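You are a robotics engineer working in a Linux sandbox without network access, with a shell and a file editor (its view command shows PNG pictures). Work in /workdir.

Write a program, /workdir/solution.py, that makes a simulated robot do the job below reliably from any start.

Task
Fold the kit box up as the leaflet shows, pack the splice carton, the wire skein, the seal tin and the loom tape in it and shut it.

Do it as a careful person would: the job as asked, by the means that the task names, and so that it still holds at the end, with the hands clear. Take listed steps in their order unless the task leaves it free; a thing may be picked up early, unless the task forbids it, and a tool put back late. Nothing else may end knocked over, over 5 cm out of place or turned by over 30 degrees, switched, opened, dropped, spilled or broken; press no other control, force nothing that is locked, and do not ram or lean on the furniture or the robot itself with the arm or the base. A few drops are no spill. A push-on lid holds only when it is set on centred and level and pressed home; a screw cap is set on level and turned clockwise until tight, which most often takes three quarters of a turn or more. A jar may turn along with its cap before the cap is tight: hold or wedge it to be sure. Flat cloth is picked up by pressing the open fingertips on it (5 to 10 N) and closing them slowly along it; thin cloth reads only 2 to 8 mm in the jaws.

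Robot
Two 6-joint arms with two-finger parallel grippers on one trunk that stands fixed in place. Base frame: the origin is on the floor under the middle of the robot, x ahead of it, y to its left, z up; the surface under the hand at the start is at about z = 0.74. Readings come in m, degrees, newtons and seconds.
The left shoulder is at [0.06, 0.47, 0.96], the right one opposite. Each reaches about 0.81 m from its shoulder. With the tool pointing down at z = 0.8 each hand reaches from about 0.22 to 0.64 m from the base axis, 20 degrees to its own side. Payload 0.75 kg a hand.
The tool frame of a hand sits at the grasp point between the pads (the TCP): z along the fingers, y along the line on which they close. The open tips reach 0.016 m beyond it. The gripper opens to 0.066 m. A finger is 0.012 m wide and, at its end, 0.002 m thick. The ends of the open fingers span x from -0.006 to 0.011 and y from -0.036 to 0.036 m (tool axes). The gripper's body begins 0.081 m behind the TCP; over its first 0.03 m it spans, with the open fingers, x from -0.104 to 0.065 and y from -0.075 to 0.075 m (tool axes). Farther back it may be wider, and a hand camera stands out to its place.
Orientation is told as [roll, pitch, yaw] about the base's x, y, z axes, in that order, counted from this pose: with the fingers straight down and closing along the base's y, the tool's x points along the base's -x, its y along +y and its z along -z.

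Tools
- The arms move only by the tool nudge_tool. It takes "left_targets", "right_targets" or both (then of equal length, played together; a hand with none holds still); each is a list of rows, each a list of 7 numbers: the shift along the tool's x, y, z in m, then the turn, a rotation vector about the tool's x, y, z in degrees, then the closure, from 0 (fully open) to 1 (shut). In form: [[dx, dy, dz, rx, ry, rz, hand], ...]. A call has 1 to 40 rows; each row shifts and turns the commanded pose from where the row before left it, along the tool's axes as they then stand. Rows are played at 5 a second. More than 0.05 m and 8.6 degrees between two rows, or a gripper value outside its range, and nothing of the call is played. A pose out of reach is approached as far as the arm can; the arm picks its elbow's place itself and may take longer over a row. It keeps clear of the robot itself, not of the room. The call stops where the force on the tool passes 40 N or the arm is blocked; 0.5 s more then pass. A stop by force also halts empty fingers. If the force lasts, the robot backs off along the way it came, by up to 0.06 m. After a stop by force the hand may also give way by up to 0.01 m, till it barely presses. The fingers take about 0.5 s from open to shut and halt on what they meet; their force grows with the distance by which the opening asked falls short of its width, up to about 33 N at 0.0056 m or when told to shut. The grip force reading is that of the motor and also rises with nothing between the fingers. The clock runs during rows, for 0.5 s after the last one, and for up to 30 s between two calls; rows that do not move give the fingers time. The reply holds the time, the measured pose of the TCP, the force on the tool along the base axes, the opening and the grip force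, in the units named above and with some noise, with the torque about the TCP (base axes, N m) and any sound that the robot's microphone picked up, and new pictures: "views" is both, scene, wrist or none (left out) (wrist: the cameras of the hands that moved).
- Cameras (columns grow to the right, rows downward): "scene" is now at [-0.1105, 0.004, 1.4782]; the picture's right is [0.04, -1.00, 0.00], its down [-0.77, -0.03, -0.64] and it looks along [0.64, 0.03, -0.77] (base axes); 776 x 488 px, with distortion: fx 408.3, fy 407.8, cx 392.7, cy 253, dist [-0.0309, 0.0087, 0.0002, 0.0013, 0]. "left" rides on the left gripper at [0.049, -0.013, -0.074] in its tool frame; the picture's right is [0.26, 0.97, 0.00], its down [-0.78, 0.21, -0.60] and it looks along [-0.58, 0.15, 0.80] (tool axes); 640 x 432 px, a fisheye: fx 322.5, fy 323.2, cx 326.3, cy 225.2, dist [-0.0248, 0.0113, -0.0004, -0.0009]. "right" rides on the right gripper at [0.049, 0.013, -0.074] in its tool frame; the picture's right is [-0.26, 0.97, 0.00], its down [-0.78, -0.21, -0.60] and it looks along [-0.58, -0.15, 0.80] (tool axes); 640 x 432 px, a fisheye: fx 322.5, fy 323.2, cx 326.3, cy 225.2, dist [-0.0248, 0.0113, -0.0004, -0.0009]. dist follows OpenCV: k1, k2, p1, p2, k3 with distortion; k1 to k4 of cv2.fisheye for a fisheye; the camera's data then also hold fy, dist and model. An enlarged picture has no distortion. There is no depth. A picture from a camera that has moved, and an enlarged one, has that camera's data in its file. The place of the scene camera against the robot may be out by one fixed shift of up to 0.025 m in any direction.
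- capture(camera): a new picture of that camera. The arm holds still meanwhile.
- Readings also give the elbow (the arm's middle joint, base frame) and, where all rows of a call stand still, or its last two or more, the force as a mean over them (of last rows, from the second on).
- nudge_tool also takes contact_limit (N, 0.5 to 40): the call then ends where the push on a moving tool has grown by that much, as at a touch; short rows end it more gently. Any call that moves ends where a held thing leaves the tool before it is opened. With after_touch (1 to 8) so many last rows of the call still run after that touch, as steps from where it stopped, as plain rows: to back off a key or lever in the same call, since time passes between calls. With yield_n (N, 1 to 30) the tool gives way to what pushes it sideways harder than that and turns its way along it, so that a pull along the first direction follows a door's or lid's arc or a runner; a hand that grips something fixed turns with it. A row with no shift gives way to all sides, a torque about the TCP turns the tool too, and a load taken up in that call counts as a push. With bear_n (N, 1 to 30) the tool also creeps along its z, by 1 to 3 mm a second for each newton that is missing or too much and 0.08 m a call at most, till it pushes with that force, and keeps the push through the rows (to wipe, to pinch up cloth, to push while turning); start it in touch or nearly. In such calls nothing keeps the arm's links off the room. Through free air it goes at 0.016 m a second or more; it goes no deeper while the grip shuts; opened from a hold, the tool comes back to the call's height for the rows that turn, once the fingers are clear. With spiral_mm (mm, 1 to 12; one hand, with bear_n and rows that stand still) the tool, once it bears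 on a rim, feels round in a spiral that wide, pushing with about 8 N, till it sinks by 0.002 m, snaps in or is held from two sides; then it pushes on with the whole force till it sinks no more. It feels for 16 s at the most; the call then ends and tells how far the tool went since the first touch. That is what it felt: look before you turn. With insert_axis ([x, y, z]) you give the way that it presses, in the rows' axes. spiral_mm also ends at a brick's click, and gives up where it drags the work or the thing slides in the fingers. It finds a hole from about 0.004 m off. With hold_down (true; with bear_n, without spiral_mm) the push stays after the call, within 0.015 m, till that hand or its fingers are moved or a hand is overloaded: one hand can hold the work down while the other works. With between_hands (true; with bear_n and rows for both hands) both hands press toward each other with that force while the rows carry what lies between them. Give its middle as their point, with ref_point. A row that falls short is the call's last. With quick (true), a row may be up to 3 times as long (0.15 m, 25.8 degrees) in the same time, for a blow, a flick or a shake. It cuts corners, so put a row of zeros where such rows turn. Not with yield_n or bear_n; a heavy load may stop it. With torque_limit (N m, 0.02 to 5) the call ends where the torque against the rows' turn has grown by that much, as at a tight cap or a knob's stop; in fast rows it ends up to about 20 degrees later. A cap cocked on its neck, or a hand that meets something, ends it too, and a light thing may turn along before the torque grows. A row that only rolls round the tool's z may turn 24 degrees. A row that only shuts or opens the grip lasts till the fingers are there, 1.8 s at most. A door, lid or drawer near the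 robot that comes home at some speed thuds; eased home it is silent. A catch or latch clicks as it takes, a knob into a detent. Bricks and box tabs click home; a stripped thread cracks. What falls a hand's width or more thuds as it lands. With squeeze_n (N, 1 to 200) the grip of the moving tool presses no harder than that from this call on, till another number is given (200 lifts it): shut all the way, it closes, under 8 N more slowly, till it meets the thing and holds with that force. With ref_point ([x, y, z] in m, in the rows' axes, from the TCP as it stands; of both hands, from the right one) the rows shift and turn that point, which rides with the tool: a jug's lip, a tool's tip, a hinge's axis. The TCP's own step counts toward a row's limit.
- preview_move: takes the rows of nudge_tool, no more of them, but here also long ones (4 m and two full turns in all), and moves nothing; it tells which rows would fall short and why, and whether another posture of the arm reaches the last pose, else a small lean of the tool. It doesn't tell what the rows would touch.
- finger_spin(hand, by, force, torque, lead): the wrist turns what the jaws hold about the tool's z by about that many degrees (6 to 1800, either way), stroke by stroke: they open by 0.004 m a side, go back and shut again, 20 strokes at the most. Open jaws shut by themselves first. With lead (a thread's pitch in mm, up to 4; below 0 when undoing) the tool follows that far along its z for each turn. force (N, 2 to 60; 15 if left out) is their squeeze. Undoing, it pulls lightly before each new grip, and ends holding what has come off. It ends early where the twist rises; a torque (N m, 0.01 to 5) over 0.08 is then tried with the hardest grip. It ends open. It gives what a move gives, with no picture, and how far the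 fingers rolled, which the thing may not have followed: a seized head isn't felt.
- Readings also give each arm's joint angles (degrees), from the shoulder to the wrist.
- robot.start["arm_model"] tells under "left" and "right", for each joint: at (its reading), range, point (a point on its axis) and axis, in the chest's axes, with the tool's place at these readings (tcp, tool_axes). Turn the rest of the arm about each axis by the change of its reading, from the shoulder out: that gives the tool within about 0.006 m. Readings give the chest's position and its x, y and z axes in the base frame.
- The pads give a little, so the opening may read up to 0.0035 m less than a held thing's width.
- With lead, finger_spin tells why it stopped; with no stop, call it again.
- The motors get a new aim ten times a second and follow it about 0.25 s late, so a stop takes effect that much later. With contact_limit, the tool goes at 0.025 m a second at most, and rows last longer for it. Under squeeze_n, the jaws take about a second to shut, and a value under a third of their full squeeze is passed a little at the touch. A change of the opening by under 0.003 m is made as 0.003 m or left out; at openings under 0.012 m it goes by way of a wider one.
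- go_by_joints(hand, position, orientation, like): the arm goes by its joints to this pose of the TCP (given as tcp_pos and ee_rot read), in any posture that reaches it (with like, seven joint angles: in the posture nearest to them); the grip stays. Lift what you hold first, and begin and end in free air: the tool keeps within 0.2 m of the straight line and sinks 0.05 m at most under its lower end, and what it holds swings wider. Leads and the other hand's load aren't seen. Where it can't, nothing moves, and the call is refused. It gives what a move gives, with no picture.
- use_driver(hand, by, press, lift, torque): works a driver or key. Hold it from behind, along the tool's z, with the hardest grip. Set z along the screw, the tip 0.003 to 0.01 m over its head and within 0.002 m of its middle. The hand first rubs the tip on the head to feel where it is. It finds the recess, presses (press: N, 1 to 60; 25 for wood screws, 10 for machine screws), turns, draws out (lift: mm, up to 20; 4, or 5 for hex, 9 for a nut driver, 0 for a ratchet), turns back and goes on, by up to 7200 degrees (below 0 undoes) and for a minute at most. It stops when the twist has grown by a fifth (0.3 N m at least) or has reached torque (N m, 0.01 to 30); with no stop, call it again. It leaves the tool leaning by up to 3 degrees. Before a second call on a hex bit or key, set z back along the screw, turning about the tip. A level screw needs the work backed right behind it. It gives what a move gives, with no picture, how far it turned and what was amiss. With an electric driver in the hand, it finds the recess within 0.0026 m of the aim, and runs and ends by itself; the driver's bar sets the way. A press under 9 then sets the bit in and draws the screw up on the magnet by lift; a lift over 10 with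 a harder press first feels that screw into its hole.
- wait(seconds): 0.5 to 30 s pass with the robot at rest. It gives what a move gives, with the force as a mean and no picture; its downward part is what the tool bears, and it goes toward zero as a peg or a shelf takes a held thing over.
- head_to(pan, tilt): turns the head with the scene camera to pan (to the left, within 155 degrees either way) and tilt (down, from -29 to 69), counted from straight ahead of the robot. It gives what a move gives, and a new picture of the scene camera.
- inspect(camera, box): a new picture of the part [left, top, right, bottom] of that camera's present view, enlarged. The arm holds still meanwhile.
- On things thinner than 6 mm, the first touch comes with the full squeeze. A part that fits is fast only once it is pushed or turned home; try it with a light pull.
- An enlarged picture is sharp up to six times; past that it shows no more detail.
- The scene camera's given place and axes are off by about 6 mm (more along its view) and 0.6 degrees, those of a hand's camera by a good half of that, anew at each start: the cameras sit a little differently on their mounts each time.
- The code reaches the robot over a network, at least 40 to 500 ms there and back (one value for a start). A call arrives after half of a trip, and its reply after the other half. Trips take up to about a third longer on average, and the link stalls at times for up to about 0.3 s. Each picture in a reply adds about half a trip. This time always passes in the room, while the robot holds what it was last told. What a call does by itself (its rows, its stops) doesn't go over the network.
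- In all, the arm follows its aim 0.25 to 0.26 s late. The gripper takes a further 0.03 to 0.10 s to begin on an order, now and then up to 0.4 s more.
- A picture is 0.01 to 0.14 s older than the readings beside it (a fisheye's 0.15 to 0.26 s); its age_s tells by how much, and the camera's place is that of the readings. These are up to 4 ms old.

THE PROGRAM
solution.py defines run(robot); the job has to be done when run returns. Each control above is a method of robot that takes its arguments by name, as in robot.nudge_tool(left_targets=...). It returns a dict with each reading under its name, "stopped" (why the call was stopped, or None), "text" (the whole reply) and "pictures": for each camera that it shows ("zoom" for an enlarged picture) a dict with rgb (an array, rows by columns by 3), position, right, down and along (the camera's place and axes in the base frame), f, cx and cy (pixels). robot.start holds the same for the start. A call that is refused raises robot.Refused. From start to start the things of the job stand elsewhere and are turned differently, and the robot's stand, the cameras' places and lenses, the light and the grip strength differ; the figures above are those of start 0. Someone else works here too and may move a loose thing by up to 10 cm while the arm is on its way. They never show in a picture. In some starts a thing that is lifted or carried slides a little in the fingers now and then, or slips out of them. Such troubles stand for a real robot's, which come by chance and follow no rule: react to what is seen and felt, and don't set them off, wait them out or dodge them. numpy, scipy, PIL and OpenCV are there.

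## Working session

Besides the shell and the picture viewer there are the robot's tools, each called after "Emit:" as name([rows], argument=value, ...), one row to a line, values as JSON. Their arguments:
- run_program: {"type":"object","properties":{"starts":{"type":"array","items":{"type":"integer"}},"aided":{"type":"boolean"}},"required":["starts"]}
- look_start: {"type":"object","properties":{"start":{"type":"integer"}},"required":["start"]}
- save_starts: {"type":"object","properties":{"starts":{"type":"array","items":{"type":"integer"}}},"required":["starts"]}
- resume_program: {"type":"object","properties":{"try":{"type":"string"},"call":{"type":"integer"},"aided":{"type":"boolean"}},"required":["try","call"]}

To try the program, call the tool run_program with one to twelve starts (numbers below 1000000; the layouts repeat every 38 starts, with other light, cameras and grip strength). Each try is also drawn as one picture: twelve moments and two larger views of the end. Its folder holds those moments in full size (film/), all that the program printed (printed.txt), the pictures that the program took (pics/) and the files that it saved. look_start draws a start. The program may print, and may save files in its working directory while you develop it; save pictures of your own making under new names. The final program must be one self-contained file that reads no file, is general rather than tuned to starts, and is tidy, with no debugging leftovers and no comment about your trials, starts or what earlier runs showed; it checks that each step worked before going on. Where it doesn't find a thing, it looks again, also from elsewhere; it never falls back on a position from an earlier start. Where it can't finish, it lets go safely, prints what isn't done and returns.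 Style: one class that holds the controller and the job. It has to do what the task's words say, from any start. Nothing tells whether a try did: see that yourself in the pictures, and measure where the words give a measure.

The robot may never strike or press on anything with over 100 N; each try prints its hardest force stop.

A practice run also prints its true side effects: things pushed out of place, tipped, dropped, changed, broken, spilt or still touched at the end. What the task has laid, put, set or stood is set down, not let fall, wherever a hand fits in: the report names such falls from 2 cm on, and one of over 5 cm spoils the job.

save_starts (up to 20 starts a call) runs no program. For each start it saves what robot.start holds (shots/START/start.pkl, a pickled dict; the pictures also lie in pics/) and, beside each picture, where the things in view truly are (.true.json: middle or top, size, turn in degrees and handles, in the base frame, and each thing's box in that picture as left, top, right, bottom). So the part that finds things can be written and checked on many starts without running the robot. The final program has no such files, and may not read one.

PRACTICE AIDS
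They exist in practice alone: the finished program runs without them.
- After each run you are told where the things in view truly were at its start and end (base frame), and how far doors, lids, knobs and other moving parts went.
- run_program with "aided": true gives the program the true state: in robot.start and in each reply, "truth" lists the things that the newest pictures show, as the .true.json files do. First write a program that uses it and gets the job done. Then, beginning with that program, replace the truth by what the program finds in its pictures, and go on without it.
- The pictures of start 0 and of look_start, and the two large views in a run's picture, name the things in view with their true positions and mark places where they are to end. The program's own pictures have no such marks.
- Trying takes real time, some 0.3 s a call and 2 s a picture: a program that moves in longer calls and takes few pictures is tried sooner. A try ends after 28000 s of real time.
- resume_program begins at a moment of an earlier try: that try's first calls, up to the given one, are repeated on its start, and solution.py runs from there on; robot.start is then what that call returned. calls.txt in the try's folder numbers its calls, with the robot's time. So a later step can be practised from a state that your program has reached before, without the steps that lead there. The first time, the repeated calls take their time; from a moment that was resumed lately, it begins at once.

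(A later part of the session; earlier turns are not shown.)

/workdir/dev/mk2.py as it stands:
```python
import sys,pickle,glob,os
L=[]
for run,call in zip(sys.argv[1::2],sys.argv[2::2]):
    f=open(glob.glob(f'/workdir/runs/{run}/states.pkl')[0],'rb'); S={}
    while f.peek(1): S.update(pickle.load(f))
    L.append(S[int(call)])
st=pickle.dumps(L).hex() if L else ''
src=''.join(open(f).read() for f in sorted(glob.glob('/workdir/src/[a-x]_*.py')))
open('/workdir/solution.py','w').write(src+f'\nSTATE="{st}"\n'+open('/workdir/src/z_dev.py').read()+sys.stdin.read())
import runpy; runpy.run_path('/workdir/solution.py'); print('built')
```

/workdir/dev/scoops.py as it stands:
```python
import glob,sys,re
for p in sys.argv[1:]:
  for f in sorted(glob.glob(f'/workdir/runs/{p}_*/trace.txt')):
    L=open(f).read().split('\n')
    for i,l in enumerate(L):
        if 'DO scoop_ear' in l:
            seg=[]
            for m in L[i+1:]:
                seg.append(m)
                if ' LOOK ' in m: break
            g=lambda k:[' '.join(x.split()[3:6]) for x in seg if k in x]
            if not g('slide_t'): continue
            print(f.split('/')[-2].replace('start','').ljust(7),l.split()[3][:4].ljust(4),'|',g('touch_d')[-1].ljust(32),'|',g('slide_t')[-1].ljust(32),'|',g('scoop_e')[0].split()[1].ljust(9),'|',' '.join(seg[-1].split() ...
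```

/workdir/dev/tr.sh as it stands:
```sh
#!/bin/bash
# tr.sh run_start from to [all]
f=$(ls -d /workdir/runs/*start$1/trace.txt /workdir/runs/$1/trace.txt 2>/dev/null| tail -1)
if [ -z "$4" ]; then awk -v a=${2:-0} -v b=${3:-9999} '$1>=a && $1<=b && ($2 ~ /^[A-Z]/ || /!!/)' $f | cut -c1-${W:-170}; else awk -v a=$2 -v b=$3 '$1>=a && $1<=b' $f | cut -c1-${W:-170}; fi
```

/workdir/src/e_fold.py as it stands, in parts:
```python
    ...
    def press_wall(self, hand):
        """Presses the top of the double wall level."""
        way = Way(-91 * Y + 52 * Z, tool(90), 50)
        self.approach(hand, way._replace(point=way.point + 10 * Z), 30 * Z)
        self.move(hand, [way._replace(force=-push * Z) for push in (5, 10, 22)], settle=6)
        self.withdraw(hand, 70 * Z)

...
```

Emit:
run_program(starts=[38,39,41,47,48,50,51,52], aided=true)

```text
start 38: the program ran to its end; ended at 807 s after 406 calls; force stops 0; side effects: none; picture: runs/105_start38/film.png
truly, at the start (base frame, m): kit box middle [0.473, -0.009, 0.741], turned 15.0 degrees; splice carton middle [0.561, -0.303, 0.75], turned 34.0 degrees; kit box inside top [0.472, -0.008, 0.743], turned 15.0 degrees; wire skein middle [0.337, 0.521, 0.749], turned -33.0 degrees; seal tin middle [0.519, -0.402, 0.749], turned 112.0 degrees; loom tape middle [0.301, -0.288, 0.749], turned 76.0 degrees; kit box left back ear middle [0.33, 0.076, 0.741], turned to 0.0 degrees (shut 90.0, open 0.0); kit box left lid wing middle [0.307, 0.193, 0.741], turned to 0.0 degrees (shut 90.0, open 0.0); kit box back wall middle [0.441, 0.107, 0.741], turned to -0.0 degrees (shut 90.0, open 0.0); kit box lid middle [0.41, 0.218, 0.741], turned to 0.0 degrees (shut 90.0, open 0.0); kit box left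 side middle [0.361, -0.04, 0.741], turned to 0.0 degrees (shut 90.0, open 0.0); kit box lid flap middle [0.38, 0.325, 0.741], turned to 0.0 degrees (shut 90.0, open 0.0); kit box left front ear middle [0.394, -0.158, 0.741], turned to -0.0 degrees (shut 90.0, open 0.0); kit box right back ear middle [0.552, 0.137, 0.741], turned to 0.0 degrees (shut 90.0, open 0.0); kit box right lid wing middle [0.511, 0.25, 0.741], turned to 0.0 degrees (shut 90.0, open 0.0); kit box right side middle [0.584, 0.021, 0.741], turned to 0.0 degrees (shut 90.0, open 0.0)
truly, at the end (base frame, m): kit box middle [0.409, -0.022, 0.741], turned 0.0 degrees; kit box inside top [0.409, -0.02, 0.743], turned 0.0 degrees; wire skein middle [0.368, 0.011, 0.752], turned -91.0 degrees; kit box wall top middle [0.409, -0.115, 0.79], turned to 87.6 degrees (shut 90.0, open 0.0); kit box front wall middle [0.409, -0.118, 0.766], turned to 89.4 degrees (shut 90.0, open 0.0); kit box inner wall middle [0.409, -0.111, 0.766], turned to 91.6 degrees (shut 90.0, open 0.0); kit box lid flap middle [0.409, -0.107, 0.764], turned to 85.9 degrees (shut 90.0, open 0.0); kit box left front ear middle [0.346, -0.115, 0.766], turned to 89.6 degrees (shut 90.0, open 0.0); kit box back wall middle [0.409, 0.076, 0.766], turned to 87.9 degrees (shut 90.0, open 0.0); kit box left back ear middle [0.344, 0.072, 0.766], turned to 89.9 degrees (shut 90.0, open 0.0)
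truly, parts that move: kit box left back ear turns from 90 (shut) to 0 (open) degrees: 0 at the start, -32.7 to 162.2 on the way, 89.9 at the end; kit box left lid wing turns from 90 (shut) to 0 (open) degrees: 0 at the start, 0 to 172 on the way, 96.4 at the end; kit box back wall turns from 90 (shut) to 0 (open) degrees: -0 at the start, -0 to 90.6 on the way, 87.9 at the end; kit box lid turns from 90 (shut) to 0 (open) degrees: 0 at the start, -2.5 to 93.9 on the way, 93.9 at the end; kit box left side turns from 90 (shut) to 0 (open) degrees: 0 at the start, 0 to 147.8 on the way, 89.2 at the end; kit box lid flap turns from 90 (shut) to 0 (open) degrees: 0 at the start, -2.5 to 112.3 on the way, 85.9 at the end; kit box left front ear turns from 90 (shut) to 0 (open) degrees: -0 at the start, -33.4 to 157.6 on the way, 89.6 at the end; kit box right back ear turns from 90 (shut) to 0 (open) degrees: 0 at the start, -27.9 to 154.1 on the way, 90 at the end
The box is folded, packed and shut.

start 39: the program ran to its end; ended at 803 s after 386 calls; force stops 0; side effects: none; picture: runs/105_start39/film.png
truly, at the start (base frame, m): kit box middle [0.429, -0.119, 0.741], turned 4.0 degrees; splice carton middle [0.469, -0.45, 0.75], turned -25.0 degrees; kit box inside top [0.429, -0.118, 0.743], turned 4.0 degrees; wire skein middle [0.561, 0.275, 0.749], turned 165.0 degrees; seal tin middle [0.318, -0.421, 0.749], turned 121.0 degrees; loom tape middle [0.406, -0.36, 0.749], turned -151.0 degrees; kit box left back ear middle [0.306, -0.007, 0.741], turned to 0.0 degrees (shut 90.0, open 0.0); kit box back wall middle [0.421, 0.001, 0.741], turned to -0.0 degrees (shut 90.0, open 0.0); kit box left lid wing middle [0.308, 0.113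, 0.741], turned to 0.0 degrees (shut 90.0, open 0.0); kit box lid middle [0.414, 0.116, 0.741], turned to 0.0 degrees (shut 90.0, open 0.0); kit box left side middle [0.314, -0.127, 0.741], turned to 0.0 degrees (shut 90.0, open 0.0); kit box right back ear middle [0.537, 0.008, 0.741], turned to 0.0 degrees (shut 90.0, open 0.0); kit box right lid wing middle [0.519, 0.126, 0.741], turned to 0.0 degrees (shut 90.0, open 0.0); kit box lid flap middle [0.407, 0.227, 0.741], turned to 0.0 degrees (shut 90.0, open 0.0); kit box inner wall middle [0.441, -0.294, 0.741], turned to 0.0 degrees (shut 90.0, open 0.0); kit box right side middle [0.545, -0.112, 0.741], turned to 0.0 degrees (shut 90.0, open 0.0)
truly, at the end (base frame, m): kit box middle [0.403, -0.026, 0.741], turned -2.0 degrees; kit box inside top [0.404, -0.025, 0.743], turned -2.0 degrees; wire skein middle [0.362, 0.0, 0.752], turned 88.0 degrees; kit box wall top middle [0.401, -0.12, 0.79], turned to 87.0 degrees (shut 90.0, open 0.0); kit box front wall middle [0.401, -0.123, 0.766], turned to 89.4 degrees (shut 90.0, open 0.0); kit box inner wall middle [0.401, -0.116, 0.766], turned to 92.1 degrees (shut 90.0, open 0.0); kit box lid flap middle [0.401, -0.112, 0.763], turned to 85.8 degrees (shut 90.0, open 0.0); kit box left front ear middle [0.339, -0.118, 0.766], turned to 89.6 degrees (shut 90.0, open 0.0); kit box back wall middle [0.406, 0.071, 0.766], turned to 88.0 degrees (shut 90.0, open 0.0); kit box left back ear middle [0.341, 0.068, 0.766], turned to 90.2 degrees (shut 90.0, open 0.0)
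truly, parts that move: kit box left back ear turns from 90 (shut) to 0 (open) degrees: 0 at the start, -11.1 to 159.5 on the way, 90.2 at the end; kit box back wall turns from 90 (shut) to 0 (open) degrees: -0 at the start, -0 to 90.6 on the way, 88 at the end; kit box left lid wing turns from 90 (shut) to 0 (open) degrees: 0 at the start, 0 to 172 on the way, 97 at the end; kit box lid turns from 90 (shut) to 0 (open) degrees: 0 at the start, -2.5 to 94 on the way, 94 at the end; kit box left side turns from 90 (shut) to 0 (open) degrees: 0 at the start, 0 to 139.6 on the way, 89.2 at the end; kit box right back ear turns from 90 (shut) to 0 (open) degrees: 0 at the start, -22.1 to 156.5 on the way, 90.2 at the end; kit box right lid wing turns from 90 (shut) to 0 (open) degrees: 0 at the start, 0 to 172 on the way, 96.5 at the end; kit box lid flap turns from 90 (shut) to 0 (open) degrees: 0 at the start, -5.2 to 115.4 on the way, 85.8 at the end
The box is folded, packed and shut.

start 41: the program ran to its end; ended at 866 s after 399 calls; force stops 0; side effects: none; picture: runs/105_start41/film.png
truly, at the start (base frame, m): kit box middle [0.385, -0.066, 0.741], turned 2.0 degrees; splice carton middle [0.488, -0.397, 0.75], turned -96.0 degrees; kit box inside top [0.385, -0.064, 0.743], turned 2.0 degrees; wire skein middle [0.47, 0.418, 0.749], turned 0.0 degrees; seal tin middle [0.518, -0.3, 0.749], turned -93.0 degrees; loom tape middle [0.258, -0.342, 0.749], turned 41.0 degrees; kit box back wall middle [0.38, 0.055, 0.741], turned to -0.0 degrees (shut 90.0, open 0.0); kit box left back ear middle [0.264, 0.049, 0.741], turned to 0.0 degrees (shut 90.0, open 0.0); kit box left side middle [0.269, -0.071, 0.741], turned to 0.0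 degrees (shut 90.0, open 0.0); kit box right back ear middle [0.495, 0.059, 0.741], turned to 0.0 degrees (shut 90.0, open 0.0); kit box lid middle [0.375, 0.17, 0.741], turned to 0.0 degrees (shut 90.0, open 0.0); kit box left lid wing middle [0.269, 0.169, 0.741], turned to 0.0 degrees (shut 90.0, open 0.0); kit box right side middle [0.5, -0.061, 0.741], turned to 0.0 degrees (shut 90.0, open 0.0); kit box inner wall middle [0.392, -0.241, 0.741], turned to 0.0 degrees (shut 90.0, open 0.0); kit box wall top middle [0.391, -0.214, 0.741], turned to -0.0 degrees (shut 90.0, open 0.0); kit box right lid wing middle [0.481, 0.177, 0.741], turned to 0.0 degrees (shut 90.0, open 0.0)
truly, at the end (base frame, m): kit box middle [0.414, -0.027, 0.741], turned 0.0 degrees; kit box inside top [0.414, -0.025, 0.743], turned 0.0 degrees; wire skein middle [0.369, 0.004, 0.752], turned -90.0 degrees; kit box wall top middle [0.413, -0.12, 0.79], turned to 86.9 degrees (shut 90.0, open 0.0); kit box front wall middle [0.413, -0.124, 0.766], turned to 89.4 degrees (shut 90.0, open 0.0); kit box inner wall middle [0.413, -0.116, 0.766], turned to 92.2 degrees (shut 90.0, open 0.0); kit box left front ear middle [0.351, -0.12, 0.766], turned to 89.6 degrees (shut 90.0, open 0.0); kit box lid flap middle [0.413, -0.112, 0.765], turned to 86.4 degrees (shut 90.0, open 0.0); kit box back wall middle [0.415, 0.071, 0.766], turned to 88.1 degrees (shut 90.0, open 0.0); kit box left back ear middle [0.35, 0.067, 0.766], turned to 90.4 degrees (shut 90.0, open 0.0)
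truly, parts that move: kit box back wall turns from 90 (shut) to 0 (open) degrees: -0 at the start, -0.1 to 90.6 on the way, 88.1 at the end; kit box left back ear turns from 90 (shut) to 0 (open) degrees: 0 at the start, -11.4 to 161.7 on the way, 90.4 at the end; kit box left side turns from 90 (shut) to 0 (open) degrees: 0 at the start, 0 to 139.8 on the way, 89 at the end; kit box right back ear turns from 90 (shut) to 0 (open) degrees: 0 at the start, -24.9 to 153.9 on the way, 90.4 at the end; kit box lid turns from 90 (shut) to 0 (open) degrees: 0 at the start, -3 to 93.5 on the way, 93.5 at the end; kit box left lid wing turns from 90 (shut) to 0 (open) degrees: 0 at the start, 0 to 171.2 on the way, 96.2 at the end; kit box right side turns from 90 (shut) to 0 (open) degrees: 0 at the start, 0 to 145.1 on the way, 89.4 at the end; kit box inner wall turns from 90 (shut) to 0 (open) degrees: 0 at the start, 0 to 109 on the way, 92.2 at the end
The box is folded, packed and shut.

start 47: the program ran to its end; ended at 817 s after 414 calls; force stops 0; side effects: none; picture: runs/105_start47/film.png
truly, at the start (base frame, m): kit box middle [0.431, -0.092, 0.741], turned 8.0 degrees; splice carton middle [0.367, -0.497, 0.75], turned 106.0 degrees; kit box inside top [0.431, -0.09, 0.743], turned 8.0 degrees; wire skein middle [0.35, 0.422, 0.749], turned -156.0 degrees; seal tin middle [0.482, -0.387, 0.749], turned -64.0 degrees; loom tape middle [0.611, -0.316, 0.749], turned -108.0 degrees; kit box left back ear middle [0.3, 0.011, 0.741], turned to 0.0 degrees (shut 90.0, open 0.0); kit box inner wall middle [0.455, -0.265, 0.741], turned to 0.0 degrees (shut 90.0, open 0.0); kit box wall top middle [0.452, -0.239, 0.741], turned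 to -0.0 degrees (shut 90.0, open 0.0); kit box left front ear middle [0.334, -0.229, 0.741], turned to -0.0 degrees (shut 90.0, open 0.0); kit box left side middle [0.317, -0.108, 0.741], turned to 0.0 degrees (shut 90.0, open 0.0); kit box left lid wing middle [0.293, 0.131, 0.741], turned to 0.0 degrees (shut 90.0, open 0.0); kit box back wall middle [0.414, 0.028, 0.741], turned to -0.0 degrees (shut 90.0, open 0.0); kit box front wall middle [0.448, -0.211, 0.741], turned to -0.0 degrees (shut 90.0, open 0.0); kit box lid middle [0.399, 0.142, 0.741], turned to 0.0 degrees (shut 90.0, open 0.0); kit box right front ear middle [0.562, -0.197, 0.741], turned to -0.0 degrees (shut 90.0, open 0.0)
truly, at the end (base frame, m): kit box middle [0.415, -0.027, 0.741], turned 0.0 degrees; kit box inside top [0.415, -0.025, 0.743], turned 0.0 degrees; wire skein middle [0.371, 0.003, 0.752], turned 90.0 degrees; kit box wall top middle [0.415, -0.12, 0.79], turned to 88.2 degrees (shut 90.0, open 0.0); kit box front wall middle [0.415, -0.124, 0.766], turned to 89.4 degrees (shut 90.0, open 0.0); kit box inner wall middle [0.415, -0.116, 0.766], turned to 90.9 degrees (shut 90.0, open 0.0); kit box left front ear middle [0.353, -0.12, 0.766], turned to 89.6 degrees (shut 90.0, open 0.0); kit box lid flap middle [0.415, -0.112, 0.763], turned to 85.9 degrees (shut 90.0, open 0.0); kit box back wall middle [0.415, 0.071, 0.766], turned to 88.1 degrees (shut 90.0, open 0.0); kit box left back ear middle [0.35, 0.066, 0.766], turned to 90.3 degrees (shut 90.0, open 0.0)
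truly, parts that move: kit box left back ear turns from 90 (shut) to 0 (open) degrees: 0 at the start, -35.5 to 161.9 on the way, 90.3 at the end; kit box inner wall turns from 90 (shut) to 0 (open) degrees: 0 at the start, 0 to 107.1 on the way, 90.9 at the end; kit box wall top turns from 90 (shut) to 0 (open) degrees: -0 at the start, -0.1 to 96.6 on the way, 88.2 at the end; kit box left front ear turns from 90 (shut) to 0 (open) degrees: -0 at the start, -35.9 to 156.2 on the way, 89.6 at the end; kit box left side turns from 90 (shut) to 0 (open) degrees: 0 at the start, 0 to 148.5 on the way, 89.2 at the end; kit box left lid wing turns from 90 (shut) to 0 (open) degrees: 0 at the start, -0.3 to 172 on the way, 96 at the end; kit box back wall turns from 90 (shut) to 0 (open) degrees: -0 at the start, -0 to 90.6 on the way, 88.1 at the end; kit box front wall turns from 90 (shut) to 0 (open) degrees: -0 at the start, -0 to 92.2 on the way, 89.4 at the end
The box is folded, packed and shut.

start 48: the program ran to its end; ended at 797 s after 388 calls; force stops 0; side effects: none; picture: runs/105_start48/film.png
truly, at the start (base frame, m): kit box middle [0.45, -0.134, 0.741], turned 6.0 degrees; splice carton middle [0.38, -0.423, 0.75], turned -53.0 degrees; kit box inside top [0.45, -0.133, 0.743], turned 6.0 degrees; wire skein middle [0.41, 0.373, 0.749], turned 103.0 degrees; seal tin middle [0.689, -0.351, 0.749], turned 159.0 degrees; loom tape middle [0.585, -0.479, 0.749], turned 178.0 degrees; kit box left back ear middle [0.322, -0.027, 0.741], turned to 0.0 degrees (shut 90.0, open 0.0); kit box left lid wing middle [0.319, 0.092, 0.741], turned to 0.0 degrees (shut 90.0, open 0.0); kit box left side middle [0.335, -0.147, 0.741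], turned to 0.0 degrees (shut 90.0, open 0.0); kit box back wall middle [0.437, -0.014, 0.741], turned to -0.0 degrees (shut 90.0, open 0.0); kit box lid middle [0.425, 0.101, 0.741], turned to 0.0 degrees (shut 90.0, open 0.0); kit box inner wall middle [0.469, -0.308, 0.741], turned to 0.0 degrees (shut 90.0, open 0.0); kit box left front ear middle [0.348, -0.268, 0.741], turned to -0.0 degrees (shut 90.0, open 0.0); kit box wall top middle [0.466, -0.282, 0.741], turned to 0.0 degrees (shut 90.0, open 0.0); kit box front wall middle [0.463, -0.254, 0.741], turned to -0.0 degrees (shut 90.0, open 0.0); kit box lid flap middle [0.413, 0.211, 0.741], turned to 0.0 degrees (shut 90.0, open 0.0)
truly, at the end (base frame, m): kit box middle [0.402, -0.028, 0.741], turned 0.0 degrees; kit box inside top [0.402, -0.027, 0.743], turned 0.0 degrees; wire skein middle [0.355, 0.005, 0.752], turned 89.0 degrees; kit box wall top middle [0.402, -0.122, 0.79], turned to 88.5 degrees (shut 90.0, open 0.0); kit box front wall middle [0.402, -0.125, 0.766], turned to 89.4 degrees (shut 90.0, open 0.0); kit box inner wall middle [0.402, -0.118, 0.766], turned to 90.6 degrees (shut 90.0, open 0.0); kit box lid flap middle [0.402, -0.114, 0.765], turned to 86.2 degrees (shut 90.0, open 0.0); kit box left front ear middle [0.34, -0.122, 0.766], turned to 89.6 degrees (shut 90.0, open 0.0); kit box back wall middle [0.403, 0.069, 0.766], turned to 88.0 degrees (shut 90.0, open 0.0); kit box left back ear middle [0.338, 0.065, 0.766], turned to 90.1 degrees (shut 90.0, open 0.0); kit box lid middle [0.402, -0.022, 0.787], turned to 93.6 degrees (shut 90.0, open 0.0)
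truly, parts that move: kit box left back ear turns from 90 (shut) to 0 (open) degrees: 0 at the start, -20.1 to 162.6 on the way, 90.1 at the end; kit box left lid wing turns from 90 (shut) to 0 (open) degrees: 0 at the start, 0 to 172 on the way, 96.1 at the end; kit box left side turns from 90 (shut) to 0 (open) degrees: 0 at the start, 0 to 143.3 on the way, 89.2 at the end; kit box back wall turns from 90 (shut) to 0 (open) degrees: -0 at the start, -0 to 90.6 on the way, 88 at the end; kit box lid turns from 90 (shut) to 0 (open) degrees: 0 at the start, -2.4 to 93.6 on the way, 93.6 at the end; kit box inner wall turns from 90 (shut) to 0 (open) degrees: 0 at the start, 0 to 108.3 on the way, 90.6 at the end; kit box left front ear turns from 90 (shut) to 0 (open) degrees: -0 at the start, -21.3 to 152.8 on the way, 89.6 at the end; kit box wall top turns from 90 (shut) to 0 (open) degrees: 0 at the start, -0.1 to 96.4 on the way, 88.5 at the end
The box is folded, packed and shut.

start 50: the program ran to its end; ended at 1002 s after 425 calls; force stops 0; side effects: none; picture: runs/105_start50/film.png
truly, at the start (base frame, m): kit box middle [0.449, -0.144, 0.741], turned -1.0 degrees; splice carton middle [0.441, -0.494, 0.75], turned 76.0 degrees; kit box inside top [0.449, -0.143, 0.743], turned -1.0 degrees; wire skein middle [0.336, 0.314, 0.749], turned 142.0 degrees; seal tin middle [0.62, -0.458, 0.749], turned -86.0 degrees; loom tape middle [0.607, -0.384, 0.749], turned 173.0 degrees; kit box left back ear middle [0.336, -0.022, 0.741], turned to 0.0 degrees (shut 90.0, open 0.0); kit box left side middle [0.333, -0.142, 0.741], turned to 0.0 degrees (shut 90.0, open 0.0); kit box left lid wing middle [0.347, 0.097, 0.741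], turned to 0.0 degrees (shut 90.0, open 0.0); kit box back wall middle [0.451, -0.024, 0.741], turned to -0.0 degrees (shut 90.0, open 0.0); kit box lid middle [0.453, 0.092, 0.741], turned to 0.0 degrees (shut 90.0, open 0.0); kit box inner wall middle [0.445, -0.32, 0.741], turned to 0.0 degrees (shut 90.0, open 0.0); kit box left front ear middle [0.331, -0.265, 0.741], turned to -0.0 degrees (shut 90.0, open 0.0); kit box wall top middle [0.446, -0.293, 0.741], turned to -0.0 degrees (shut 90.0, open 0.0); kit box front wall middle [0.446, -0.265, 0.741], turned to -0.0 degrees (shut 90.0, open 0.0); kit box right back ear middle [0.566, -0.026, 0.741], turned to 0.0 degrees (shut 90.0, open 0.0)
truly, at the end (base frame, m): kit box middle [0.403, -0.026, 0.741], turned -1.0 degrees; kit box inside top [0.403, -0.024, 0.743], turned -1.0 degrees; wire skein middle [0.363, 0.007, 0.752], turned 90.0 degrees; kit box wall top middle [0.402, -0.119, 0.79], turned to 84.8 degrees (shut 90.0, open 0.0); kit box front wall middle [0.402, -0.123, 0.766], turned to 89.4 degrees (shut 90.0, open 0.0); kit box inner wall middle [0.402, -0.116, 0.766], turned to 94.3 degrees (shut 90.0, open 0.0); kit box lid flap middle [0.402, -0.111, 0.764], turned to 86.1 degrees (shut 90.0, open 0.0); kit box left front ear middle [0.34, -0.119, 0.766], turned to 89.6 degrees (shut 90.0, open 0.0); kit box back wall middle [0.404, 0.072, 0.766], turned to 88.0 degrees (shut 90.0, open 0.0); kit box left back ear middle [0.339, 0.068, 0.766], turned to 90.1 degrees (shut 90.0, open 0.0)
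truly, parts that move: kit box left back ear turns from 90 (shut) to 0 (open) degrees: 0 at the start, -14.3 to 162.3 on the way, 90.1 at the end; kit box left side turns from 90 (shut) to 0 (open) degrees: 0 at the start, 0 to 141 on the way, 89.1 at the end; kit box left lid wing turns from 90 (shut) to 0 (open) degrees: 0 at the start, 0 to 172 on the way, 97.9 at the end; kit box back wall turns from 90 (shut) to 0 (open) degrees: -0 at the start, -0 to 90.6 on the way, 88 at the end; kit box lid turns from 90 (shut) to 0 (open) degrees: 0 at the start, -2.9 to 93.7 on the way, 93.7 at the end; kit box inner wall turns from 90 (shut) to 0 (open) degrees: 0 at the start, 0 to 108 on the way, 94.3 at the end; kit box left front ear turns from 90 (shut) to 0 (open) degrees: -0 at the start, -16.8 to 149.5 on the way, 89.6 at the end; kit box wall top turns from 90 (shut) to 0 (open) degrees: -0 at the start, -0.1 to 91 on the way, 84.8 at the end
The box is folded, packed and shut.

start 51: the program ran to its end; ended at 760 s after 387 calls; force stops 0; side effects: none; picture: runs/105_start51/film.png
truly, at the start (base frame, m): kit box middle [0.446, -0.077, 0.741], turned 13.0 degrees; splice carton middle [0.419, -0.409, 0.75], turned 33.0 degrees; kit box inside top [0.446, -0.076, 0.743], turned 13.0 degrees; wire skein middle [0.428, 0.367, 0.749], turned 6.0 degrees; seal tin middle [0.64, -0.405, 0.749], turned -133.0 degrees; loom tape middle [0.335, -0.307, 0.749], turned 78.0 degrees; kit box left back ear middle [0.306, 0.013, 0.741], turned to 0.0 degrees (shut 90.0, open 0.0); kit box back wall middle [0.418, 0.04, 0.741], turned to -0.0 degrees (shut 90.0, open 0.0); kit box left lid wing middle [0.287, 0.131, 0.741], turned to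 0.0 degrees (shut 90.0, open 0.0); kit box lid middle [0.391, 0.152, 0.741], turned to 0.0 degrees (shut 90.0, open 0.0); kit box left side middle [0.334, -0.104, 0.741], turned to 0.0 degrees (shut 90.0, open 0.0); kit box left front ear middle [0.362, -0.223, 0.741], turned to -0.0 degrees (shut 90.0, open 0.0); kit box right back ear middle [0.53, 0.066, 0.741], turned to 0.0 degrees (shut 90.0, open 0.0); kit box inner wall middle [0.487, -0.248, 0.741], turned to 0.0 degrees (shut 90.0, open 0.0); kit box right lid wing middle [0.493, 0.18, 0.741], turned to 0.0 degrees (shut 90.0, open 0.0); kit box wall top middle [0.481, -0.221, 0.741], turned to 0.0 degrees (shut 90.0, open 0.0)
truly, at the end (base frame, m): kit box middle [0.408, -0.028, 0.741], turned 1.0 degrees; kit box inside top [0.408, -0.026, 0.743], turned 1.0 degrees; wire skein middle [0.363, -0.001, 0.752], turned -90.0 degrees; kit box wall top middle [0.409, -0.122, 0.79], turned to 87.1 degrees (shut 90.0, open 0.0); kit box front wall middle [0.409, -0.125, 0.766], turned to 89.4 degrees (shut 90.0, open 0.0); kit box inner wall middle [0.409, -0.118, 0.766], turned to 92.0 degrees (shut 90.0, open 0.0); kit box left front ear middle [0.347, -0.122, 0.766], turned to 89.6 degrees (shut 90.0, open 0.0); kit box lid flap middle [0.409, -0.113, 0.765], turned to 85.8 degrees (shut 90.0, open 0.0); kit box back wall middle [0.407, 0.07, 0.766], turned to 87.6 degrees (shut 90.0, open 0.0); kit box left back ear middle [0.342, 0.064, 0.766], turned to 89.7 degrees (shut 90.0, open 0.0)
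truly, parts that move: kit box left back ear turns from 90 (shut) to 0 (open) degrees: 0 at the start, -13.9 to 164.6 on the way, 89.7 at the end; kit box back wall turns from 90 (shut) to 0 (open) degrees: -0 at the start, -0 to 90.6 on the way, 87.6 at the end; kit box left lid wing turns from 90 (shut) to 0 (open) degrees: 0 at the start, -0.7 to 172 on the way, 96.5 at the end; kit box lid turns from 90 (shut) to 0 (open) degrees: 0 at the start, -1.8 to 93.9 on the way, 93.9 at the end; kit box left side turns from 90 (shut) to 0 (open) degrees: 0 at the start, 0 to 141.2 on the way, 89 at the end; kit box left front ear turns from 90 (shut) to 0 (open) degrees: -0 at the start, -16.2 to 154.5 on the way, 89.6 at the end; kit box right back ear turns from 90 (shut) to 0 (open) degrees: 0 at the start, -24.9 to 152.6 on the way, 89.6 at the end; kit box inner wall turns from 90 (shut) to 0 (open) degrees: 0 at the start, 0 to 110.6 on the way, 92 at the end
The box is folded, packed and shut.

start 52: the program ran to its end; ended at 891 s after 414 calls; force stops 0; side effects: none; picture: runs/105_start52/film.png
truly, at the start (base frame, m): kit box middle [0.396, -0.092, 0.741], turned 3.0 degrees; splice carton middle [0.578, -0.267, 0.75], turned -91.0 degrees; kit box inside top [0.396, -0.09, 0.743], turned 3.0 degrees; wire skein middle [0.459, 0.384, 0.749], turned -114.0 degrees; seal tin middle [0.543, -0.368, 0.749], turned 0.0 degrees; loom tape middle [0.457, -0.435, 0.749], turned -117.0 degrees; kit box back wall middle [0.39, 0.029, 0.741], turned to -0.0 degrees (shut 90.0, open 0.0); kit box left back ear middle [0.275, 0.022, 0.741], turned to 0.0 degrees (shut 90.0, open 0.0); kit box lid middle [0.384, 0.144, 0.741], turned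 to 0.0 degrees (shut 90.0, open 0.0); kit box left lid wing middle [0.278, 0.142, 0.741], turned to 0.0 degrees (shut 90.0, open 0.0); kit box left side middle [0.281, -0.098, 0.741], turned to 0.0 degrees (shut 90.0, open 0.0); kit box right back ear middle [0.505, 0.034, 0.741], turned to 0.0 degrees (shut 90.0, open 0.0); kit box right lid wing middle [0.489, 0.153, 0.741], turned to 0.0 degrees (shut 90.0, open 0.0); kit box inner wall middle [0.405, -0.267, 0.741], turned to 0.0 degrees (shut 90.0, open 0.0); kit box right side middle [0.512, -0.086, 0.741], turned to 0.0 degrees (shut 90.0, open 0.0); kit box wall top middle [0.404, -0.24, 0.741], turned to -0.0 degrees (shut 90.0, open 0.0)
truly, at the end (base frame, m): kit box middle [0.406, -0.028, 0.741], turned -1.0 degrees; kit box inside top [0.407, -0.026, 0.743], turned -1.0 degrees; wire skein middle [0.364, 0.0, 0.752], turned 89.0 degrees; kit box wall top middle [0.405, -0.121, 0.79], turned to 86.7 degrees (shut 90.0, open 0.0); kit box front wall middle [0.405, -0.125, 0.766], turned to 89.4 degrees (shut 90.0, open 0.0); kit box inner wall middle [0.405, -0.118, 0.766], turned to 92.4 degrees (shut 90.0, open 0.0); kit box lid flap middle [0.405, -0.113, 0.764], turned to 86.1 degrees (shut 90.0, open 0.0); kit box left front ear middle [0.343, -0.121, 0.766], turned to 89.6 degrees (shut 90.0, open 0.0); kit box back wall middle [0.408, 0.07, 0.766], turned to 88.1 degrees (shut 90.0, open 0.0); kit box left back ear middle [0.343, 0.066, 0.766], turned to 90.1 degrees (shut 90.0, open 0.0)
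truly, parts that move: kit box back wall turns from 90 (shut) to 0 (open) degrees: -0 at the start, -0.1 to 90.6 on the way, 88.1 at the end; kit box left back ear turns from 90 (shut) to 0 (open) degrees: 0 at the start, -16.3 to 159.7 on the way, 90.1 at the end; kit box lid turns from 90 (shut) to 0 (open) degrees: 0 at the start, -3.2 to 93.7 on the way, 93.7 at the end; kit box left lid wing turns from 90 (shut) to 0 (open) degrees: 0 at the start, 0 to 172 on the way, 97.1 at the end; kit box left side turns from 90 (shut) to 0 (open) degrees: 0 at the start, 0 to 141.9 on the way, 89.2 at the end; kit box right back ear turns from 90 (shut) to 0 (open) degrees: 0 at the start, -20.7 to 155.3 on the way, 90.3 at the end; kit box right lid wing turns from 90 (shut) to 0 (open) degrees: 0 at the start, -0.7 to 171.3 on the way, 96.2 at the end; kit box inner wall turns from 90 (shut) to 0 (open) degrees: 0 at the start, 0 to 109.2 on the way, 92.4 at the end
The box is folded, packed and shut.
```

```bash
cd /workdir; python3 dev/sum.py 105 | cut -c1-260
```

```text
== 105_start38
  again: {'raise_lid': 2} slides 2 maxwrong 0.011
  reach:  heard: 226:click, click  unseen: 0
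  packed: rton [33 38] kein [-41  33] tape [ 44 -32] tin [-23 -46] | last X=407(-2) Y=-18(+4) YA=-0(-0) bW=95(+7) LI=93(-1) FL=48(-37)
== 105_start39
  again: {'raise_lid': 2} slides 1 maxwrong 0.009
  force: 213:press_:r38 1
  reach:  heard: 206:click, click  unseen: 0
  packed: rton [37 37] kein [-41  26] tape [ 45 -36] tin [-20 -48] | last X=407(+4) Y=-23(+3) YA=-1(+1) bW=89(+1) LI=95(+1) FL=90(+4)
== 105_start41
  again: {'raise_lid': 2} slides 1 maxwrong 0.025
  force: 226:press_:r30 1
  reach:  heard: 219:click, click  unseen: 0
  packed: rton [33 37] kein [-45  30] tape [ 44 -37] tin [-22 -49] | last X=410(-4) Y=-20(+6) YA=-1(-0) bW=97(+9) LI=91(-3) FL=47(-39)
== 105_start47
  again: {'scoop_ear far front ear': 2, 'raise_lid': 2, 'bend far wing': 2} slides 1 maxwrong 0.018
  force: 233:press_:r32 1
  reach:  heard: 226:click, click  unseen: 0
  packed: rton [35 37] kein [-44  29] tape [ 44 -35] tin [-20 -48] | last X=410(-5) Y=-19(+8) YA=0(+0) bW=96(+8) LI=89(-5) FL=52(-34)
== 105_start48
  again: {'raise_lid': 2} slides 1 maxwrong 0.02
  force: 204:press_:r31 264:bear:l32 2
  reach:  heard: 197:click, click  unseen: 0
  packed: rton [35 36] kein [-43  35] tape [ 42 -36] tin [-21 -49] | last X=407(+5) Y=-20(+9) YA=0(+0) bW=104(+16) LI=86(-8) FL=50(-37)
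== 105_start50
  again: {'scoop_ear near front ear': 3, 'scoop_front': 2, 'raise_lid': 2} slides 1 maxwrong 0.017
  force: 248:press_:r31 308:bear:l29 309:bear:l31 3
  reach:  heard: 241:click, click  unseen: 0
  packed: rton [39 35] kein [-43  32] tape [ 40 -40] tin [-25 -50] | last X=405(+2) Y=-28(-3) YA=-1(-0) bW=88(-0) LI=96(+3) FL=90(+4)
== 105_start51
  again: {'raise_lid': 2} slides 1 maxwrong 0.016
  force: 214:press_:r30 1
  reach:  heard: 207:click, click  unseen: 0
  packed: rton [34 33] kein [-45  28] tape [ 44 -38] tin [-21 -51] | last X=408(-1) Y=-21(+7) YA=0(-0) bW=95(+7) LI=89(-5) FL=52(-34)
== 105_start52
  again: {'scoop_ear near front ear': 2, 'raise_lid': 2} slides 1 maxwrong 0.02
  force: 104:touch_:r30 115:touch_:r30 241:press_:r31 301:bear:l28 4
  reach:  heard: 234:click, click  unseen: 0
  packed: rton [38 36] kein [-42  29] tape [ 41 -38] tin [-22 -50] | last X=406(-1) Y=-19(+9) YA=-1(+0) bW=105(+17) LI=86(-8) FL=49(-37)
```

View /workdir/runs/105_start50/film.png

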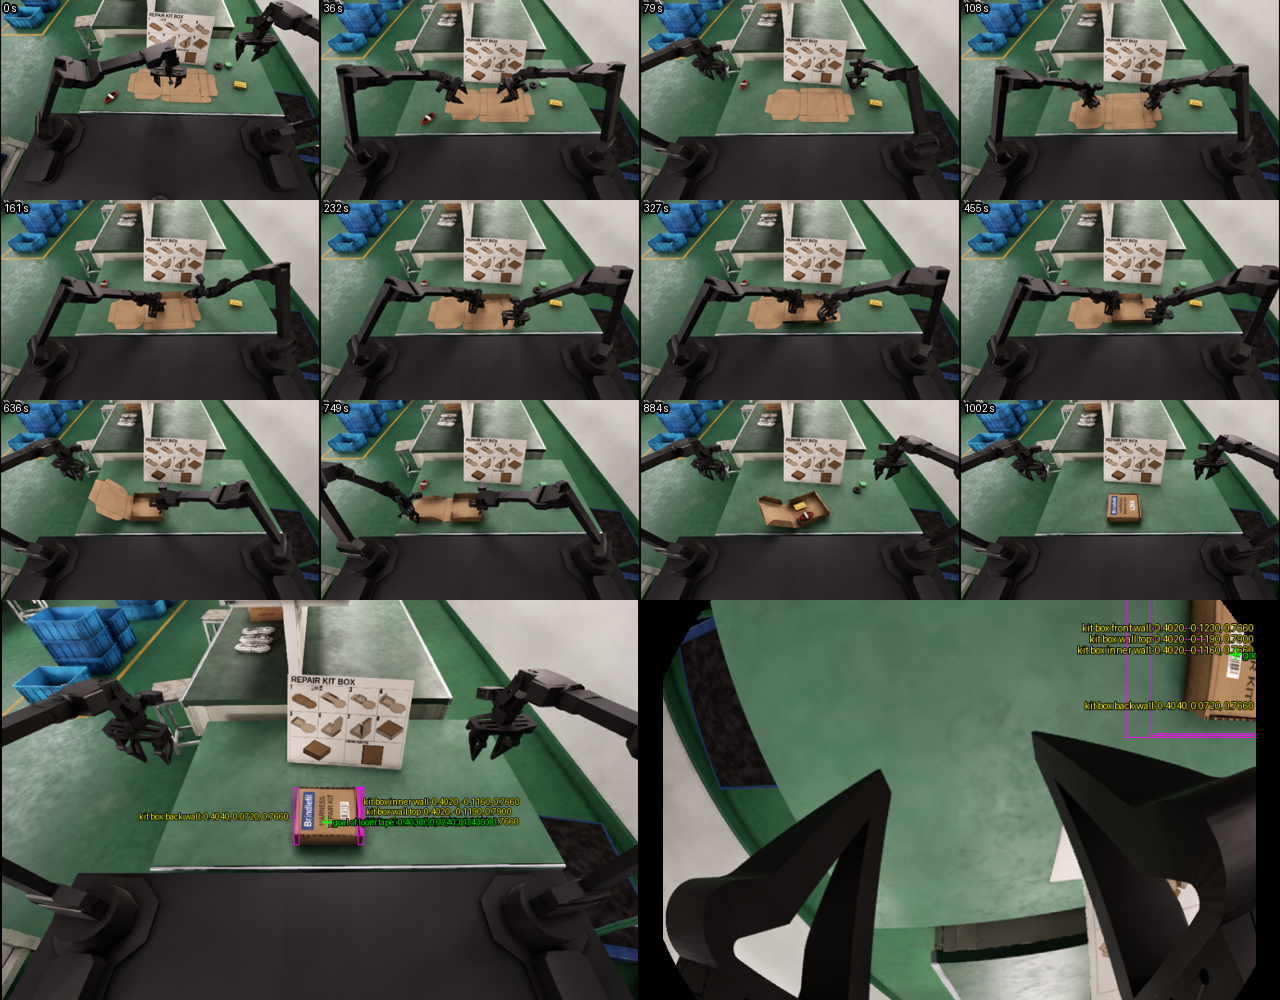

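```bash
cd /workdir && for d in runs/10[45]_*; do echo -n "${d#runs/} "; awk '/DO seat_tabs/{f=1} f' $d/trace.txt | grep -v LOOK | grep -o "^[0-9]* *[a-z_]* \| wT=[0-9]*" | paste -s -d' ' | grep -o "[a-z_]*   wT=[0-9]*" | sed 's/ *wT=/:/' | paste -s -d' '; done; python3 dev/scoops.py 105 | grep near; W=120 dev/tr.sh 105_start50 236 251 a
```

```text
104_start38 seat_ta:74 pinch:71 seat_ta:70 seat_ta:79 press_w:88
104_start40 seat_ta:86 pinch:71 seat_ta:70 seat_ta:80 press_w:90 withdra:88
104_start42 seat_ta:91 pinch:71 seat_ta:70 seat_ta:81 press_w:90 withdra:89
104_start44 pinch:71 seat_ta:68 seat_ta:70 seat_ta:66 pinch:68 seat_ta:81 press_w:89 withdra:88 withdra:86
104_start60 seat_ta:86 pinch:71 seat_ta:70 seat_ta:81 press_w:90 withdra:87
104_start63 seat_ta:93 pinch:71 pinch:69 seat_ta:80 press_w:89 withdra:88
105_start38 seat_ta:94 pinch:71 seat_ta:70 seat_ta:80 press_w:90 withdra:88
105_start39 pinch:63 seat_ta:65 seat_ta:80 press_w:90 withdra:88 withdra:86
105_start41 seat_ta:71 seat_ta:74 seat_ta:80 press_w:90 withdra:88
105_start47 seat_ta:88 pinch:73 seat_ta:75 seat_ta:81 press_w:90 withdra:87
105_start48 seat_ta:89 pinch:72 seat_ta:74 seat_ta:82 press_w:90 withdra:88
105_start50 seat_ta:80 pinch:72 seat_ta:80 press_w:86 withdra:84
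105_start51 seat_ta:70 pinch:72 seat_ta:67 pinch:70 seat_ta:80 press_w:89 withdra:88
105_start52 seat_ta:90 pinch:72 seat_ta:70 seat_ta:68 pinch:70 seat_ta:68 pinch:70 seat_ta:81 press_w:89 withdra:87
105_38  near | -100,-129,7 e2,-1,6 F-4,-7,22    | -117,-120,7 e-8,1,0 F1,-2,-1     | e-1,1,0   | X=400(-1) Y=-48(-2) nfE=20(+0)
105_39  near | -100,-128,8 e0,0,4 F-2,-5,13     | -117,-121,7 e-6,-1,-1 F1,-4,-1   | e-1,3,1   | X=388(+4) Y=-46(+3) nfE=21(-2)
105_41  near | -101,-129,8 e1,-1,4 F-3,-6,20    | -119,-119,7 e-8,2,0 F1,-2,-2     | e-1,0,-1  | X=391(-2) Y=-55(-0) nfE=22(-1)
105_47  near | -100,-129,7 e1,0,6 F-5,-6,22     | -116,-120,7 e-6,1,0 F1,-3,-1     | e-1,0,-2  | X=391(-4) Y=-49(+2) nfE=20(-3)
105_48  near | -102,-128,7 e1,0,6 F-6,-7,22     | -115,-119,7 e-5,1,0 F1,-3,-1     | e-1,2,-1  | X=424(+5) Y=-56(+3) nfE=18(-5)
105_50  near | -102,-130,7 e0,-2,6 F-5,-6,22    | -123,-119,7 e-12,3,-1 F-1,-2,0   | e-6,2,0   | X=398(+1) Y=-49(-1) nfE=-0(-1)
105_50  near | -102,-131,7 e0,-2,6 F-6,-8,26    | -121,-120,7 e-9,2,0 F0,-2,-2     | e-6,2,-2  | X=398(+1) Y=-48(-1) nfE=-0(-1)
105_50  near | -106,-130,7 e0,-1,6 F-5,-9,25    | -127,-119,7 e-11,2,0 F-1,-3,-1   | e-5,1,-2  | X=398(+1) Y=-48(-1) nfE=24(-0)
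105_51  near | -102,-129,7 e1,0,6 F-5,-6,23     | -115,-120,7 e-5,1,0 F0,-5,0      | e-1,0,-1  | X=416(-0) Y=-56(+2) nfE=22(-0)
105_52  near | -100,-131,7 e1,-2,6 F-6,-9,28    | -116,-121,7 e-6,1,0 F1,-2,-2     | e-5,2,-2  | X=392(-1) Y=-56(+2) nfE=6(-2)
105_52  near | -100,-130,7 e1,-2,6 F-6,-9,29    | -119,-120,7 e-9,2,0 F0,-2,-1     | e-5,0,-2  | X=392(-0) Y=-56(+2) nfE=24(-0)
236   roll_fr r -1,-84,12 e-1,1,2 F-2,0,2 g26.9 | iW=76 fW=88 wT=82
236 DO seat_tabs
237   seat_ta r -1,-87,12 e0,0,0 F1,2,1 g20.6 !!['stopped in row 1 (right hand): the held thing left the tool; the comma
238   pinch r -1,-91,12 e-1,2,2 F-1,0,3 g8.4 | iW=108 fW=90 wT=72 Y=-46
239   seat_ta r -1,-94,36 e-1,-1,0 F1,0,-2 g15.3 | iW=106
240   pinch r 0,-94,38 e0,-1,2 F0,0,0 g8.8 | Y=-48
241   seat_ta r 4,-93,24 e4,0,10 F-2,-2,19 g9.0 !!['heard: click, click'] | wT=80 iW=100
242   seat_ta r 2,-94,16 e2,-1,2 F0,-1,-1 g27.9 | 
243   withdra r 0,-95,84 e0,-2,0 F0,0,-2 g27.9 | 
244   park r 9,-372,241 e-3,-1,-1 F1,-1,-2 g27.9 | 
245 LOOK 0.004 X=400(+2) Y=-50(-2) YA=1(-0) fW=92(+2) wT=90(+11) iW=90(-10)
245 DO press_wall
246   approac r 1,-92,92 e1,-1,0 F-1,-2,1 g50.0 | 
247   approac r 1,-93,63 e1,-2,1 F1,1,1 g50.0 | 
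248   press_w r -1,-94,50 e-1,-3,-2 F3,3,30 g49.8 !!r 31N | wT=86 iW=93
249   withdra r 0,-92,121 e0,-1,-1 F0,1,-2 g50.0 | 
250   park r 12,-371,240 e-3,-1,-2 F1,0,-1 g50.0 | 
251 LOOK 0.003 X=401(+2) Y=-50(-2) YA=1(-0) fW=92(+2) wT=90(+3) iW=90(-2) fS=94(+5) nS=86(-4)
```

```bash
cd /workdir && sed -i 's/way = Way(-91 \* Y + 52 \* Z, tool(90), 50)/way = Way(-89.5 * Y + 52 * Z, tool(90), 50)/; s/for push in (5, 10, 22)\]/for push in (5, 10, 21)]/' src/e_fold.py && grep -n "89.5 \* Y\|(5, 10, 21)" src/e_fold.py; echo 'def run(robot): Dev(robot).go(patience=4)' | python3 dev/mk2.py; python3 -c "import solution"
```

```text
201:        way = Way(-89.5 * Y + 52 * Z, tool(90), 50)
203:        self.move(hand, [way._replace(force=-push * Z) for push in (5, 10, 21)], settle=6)
built
```

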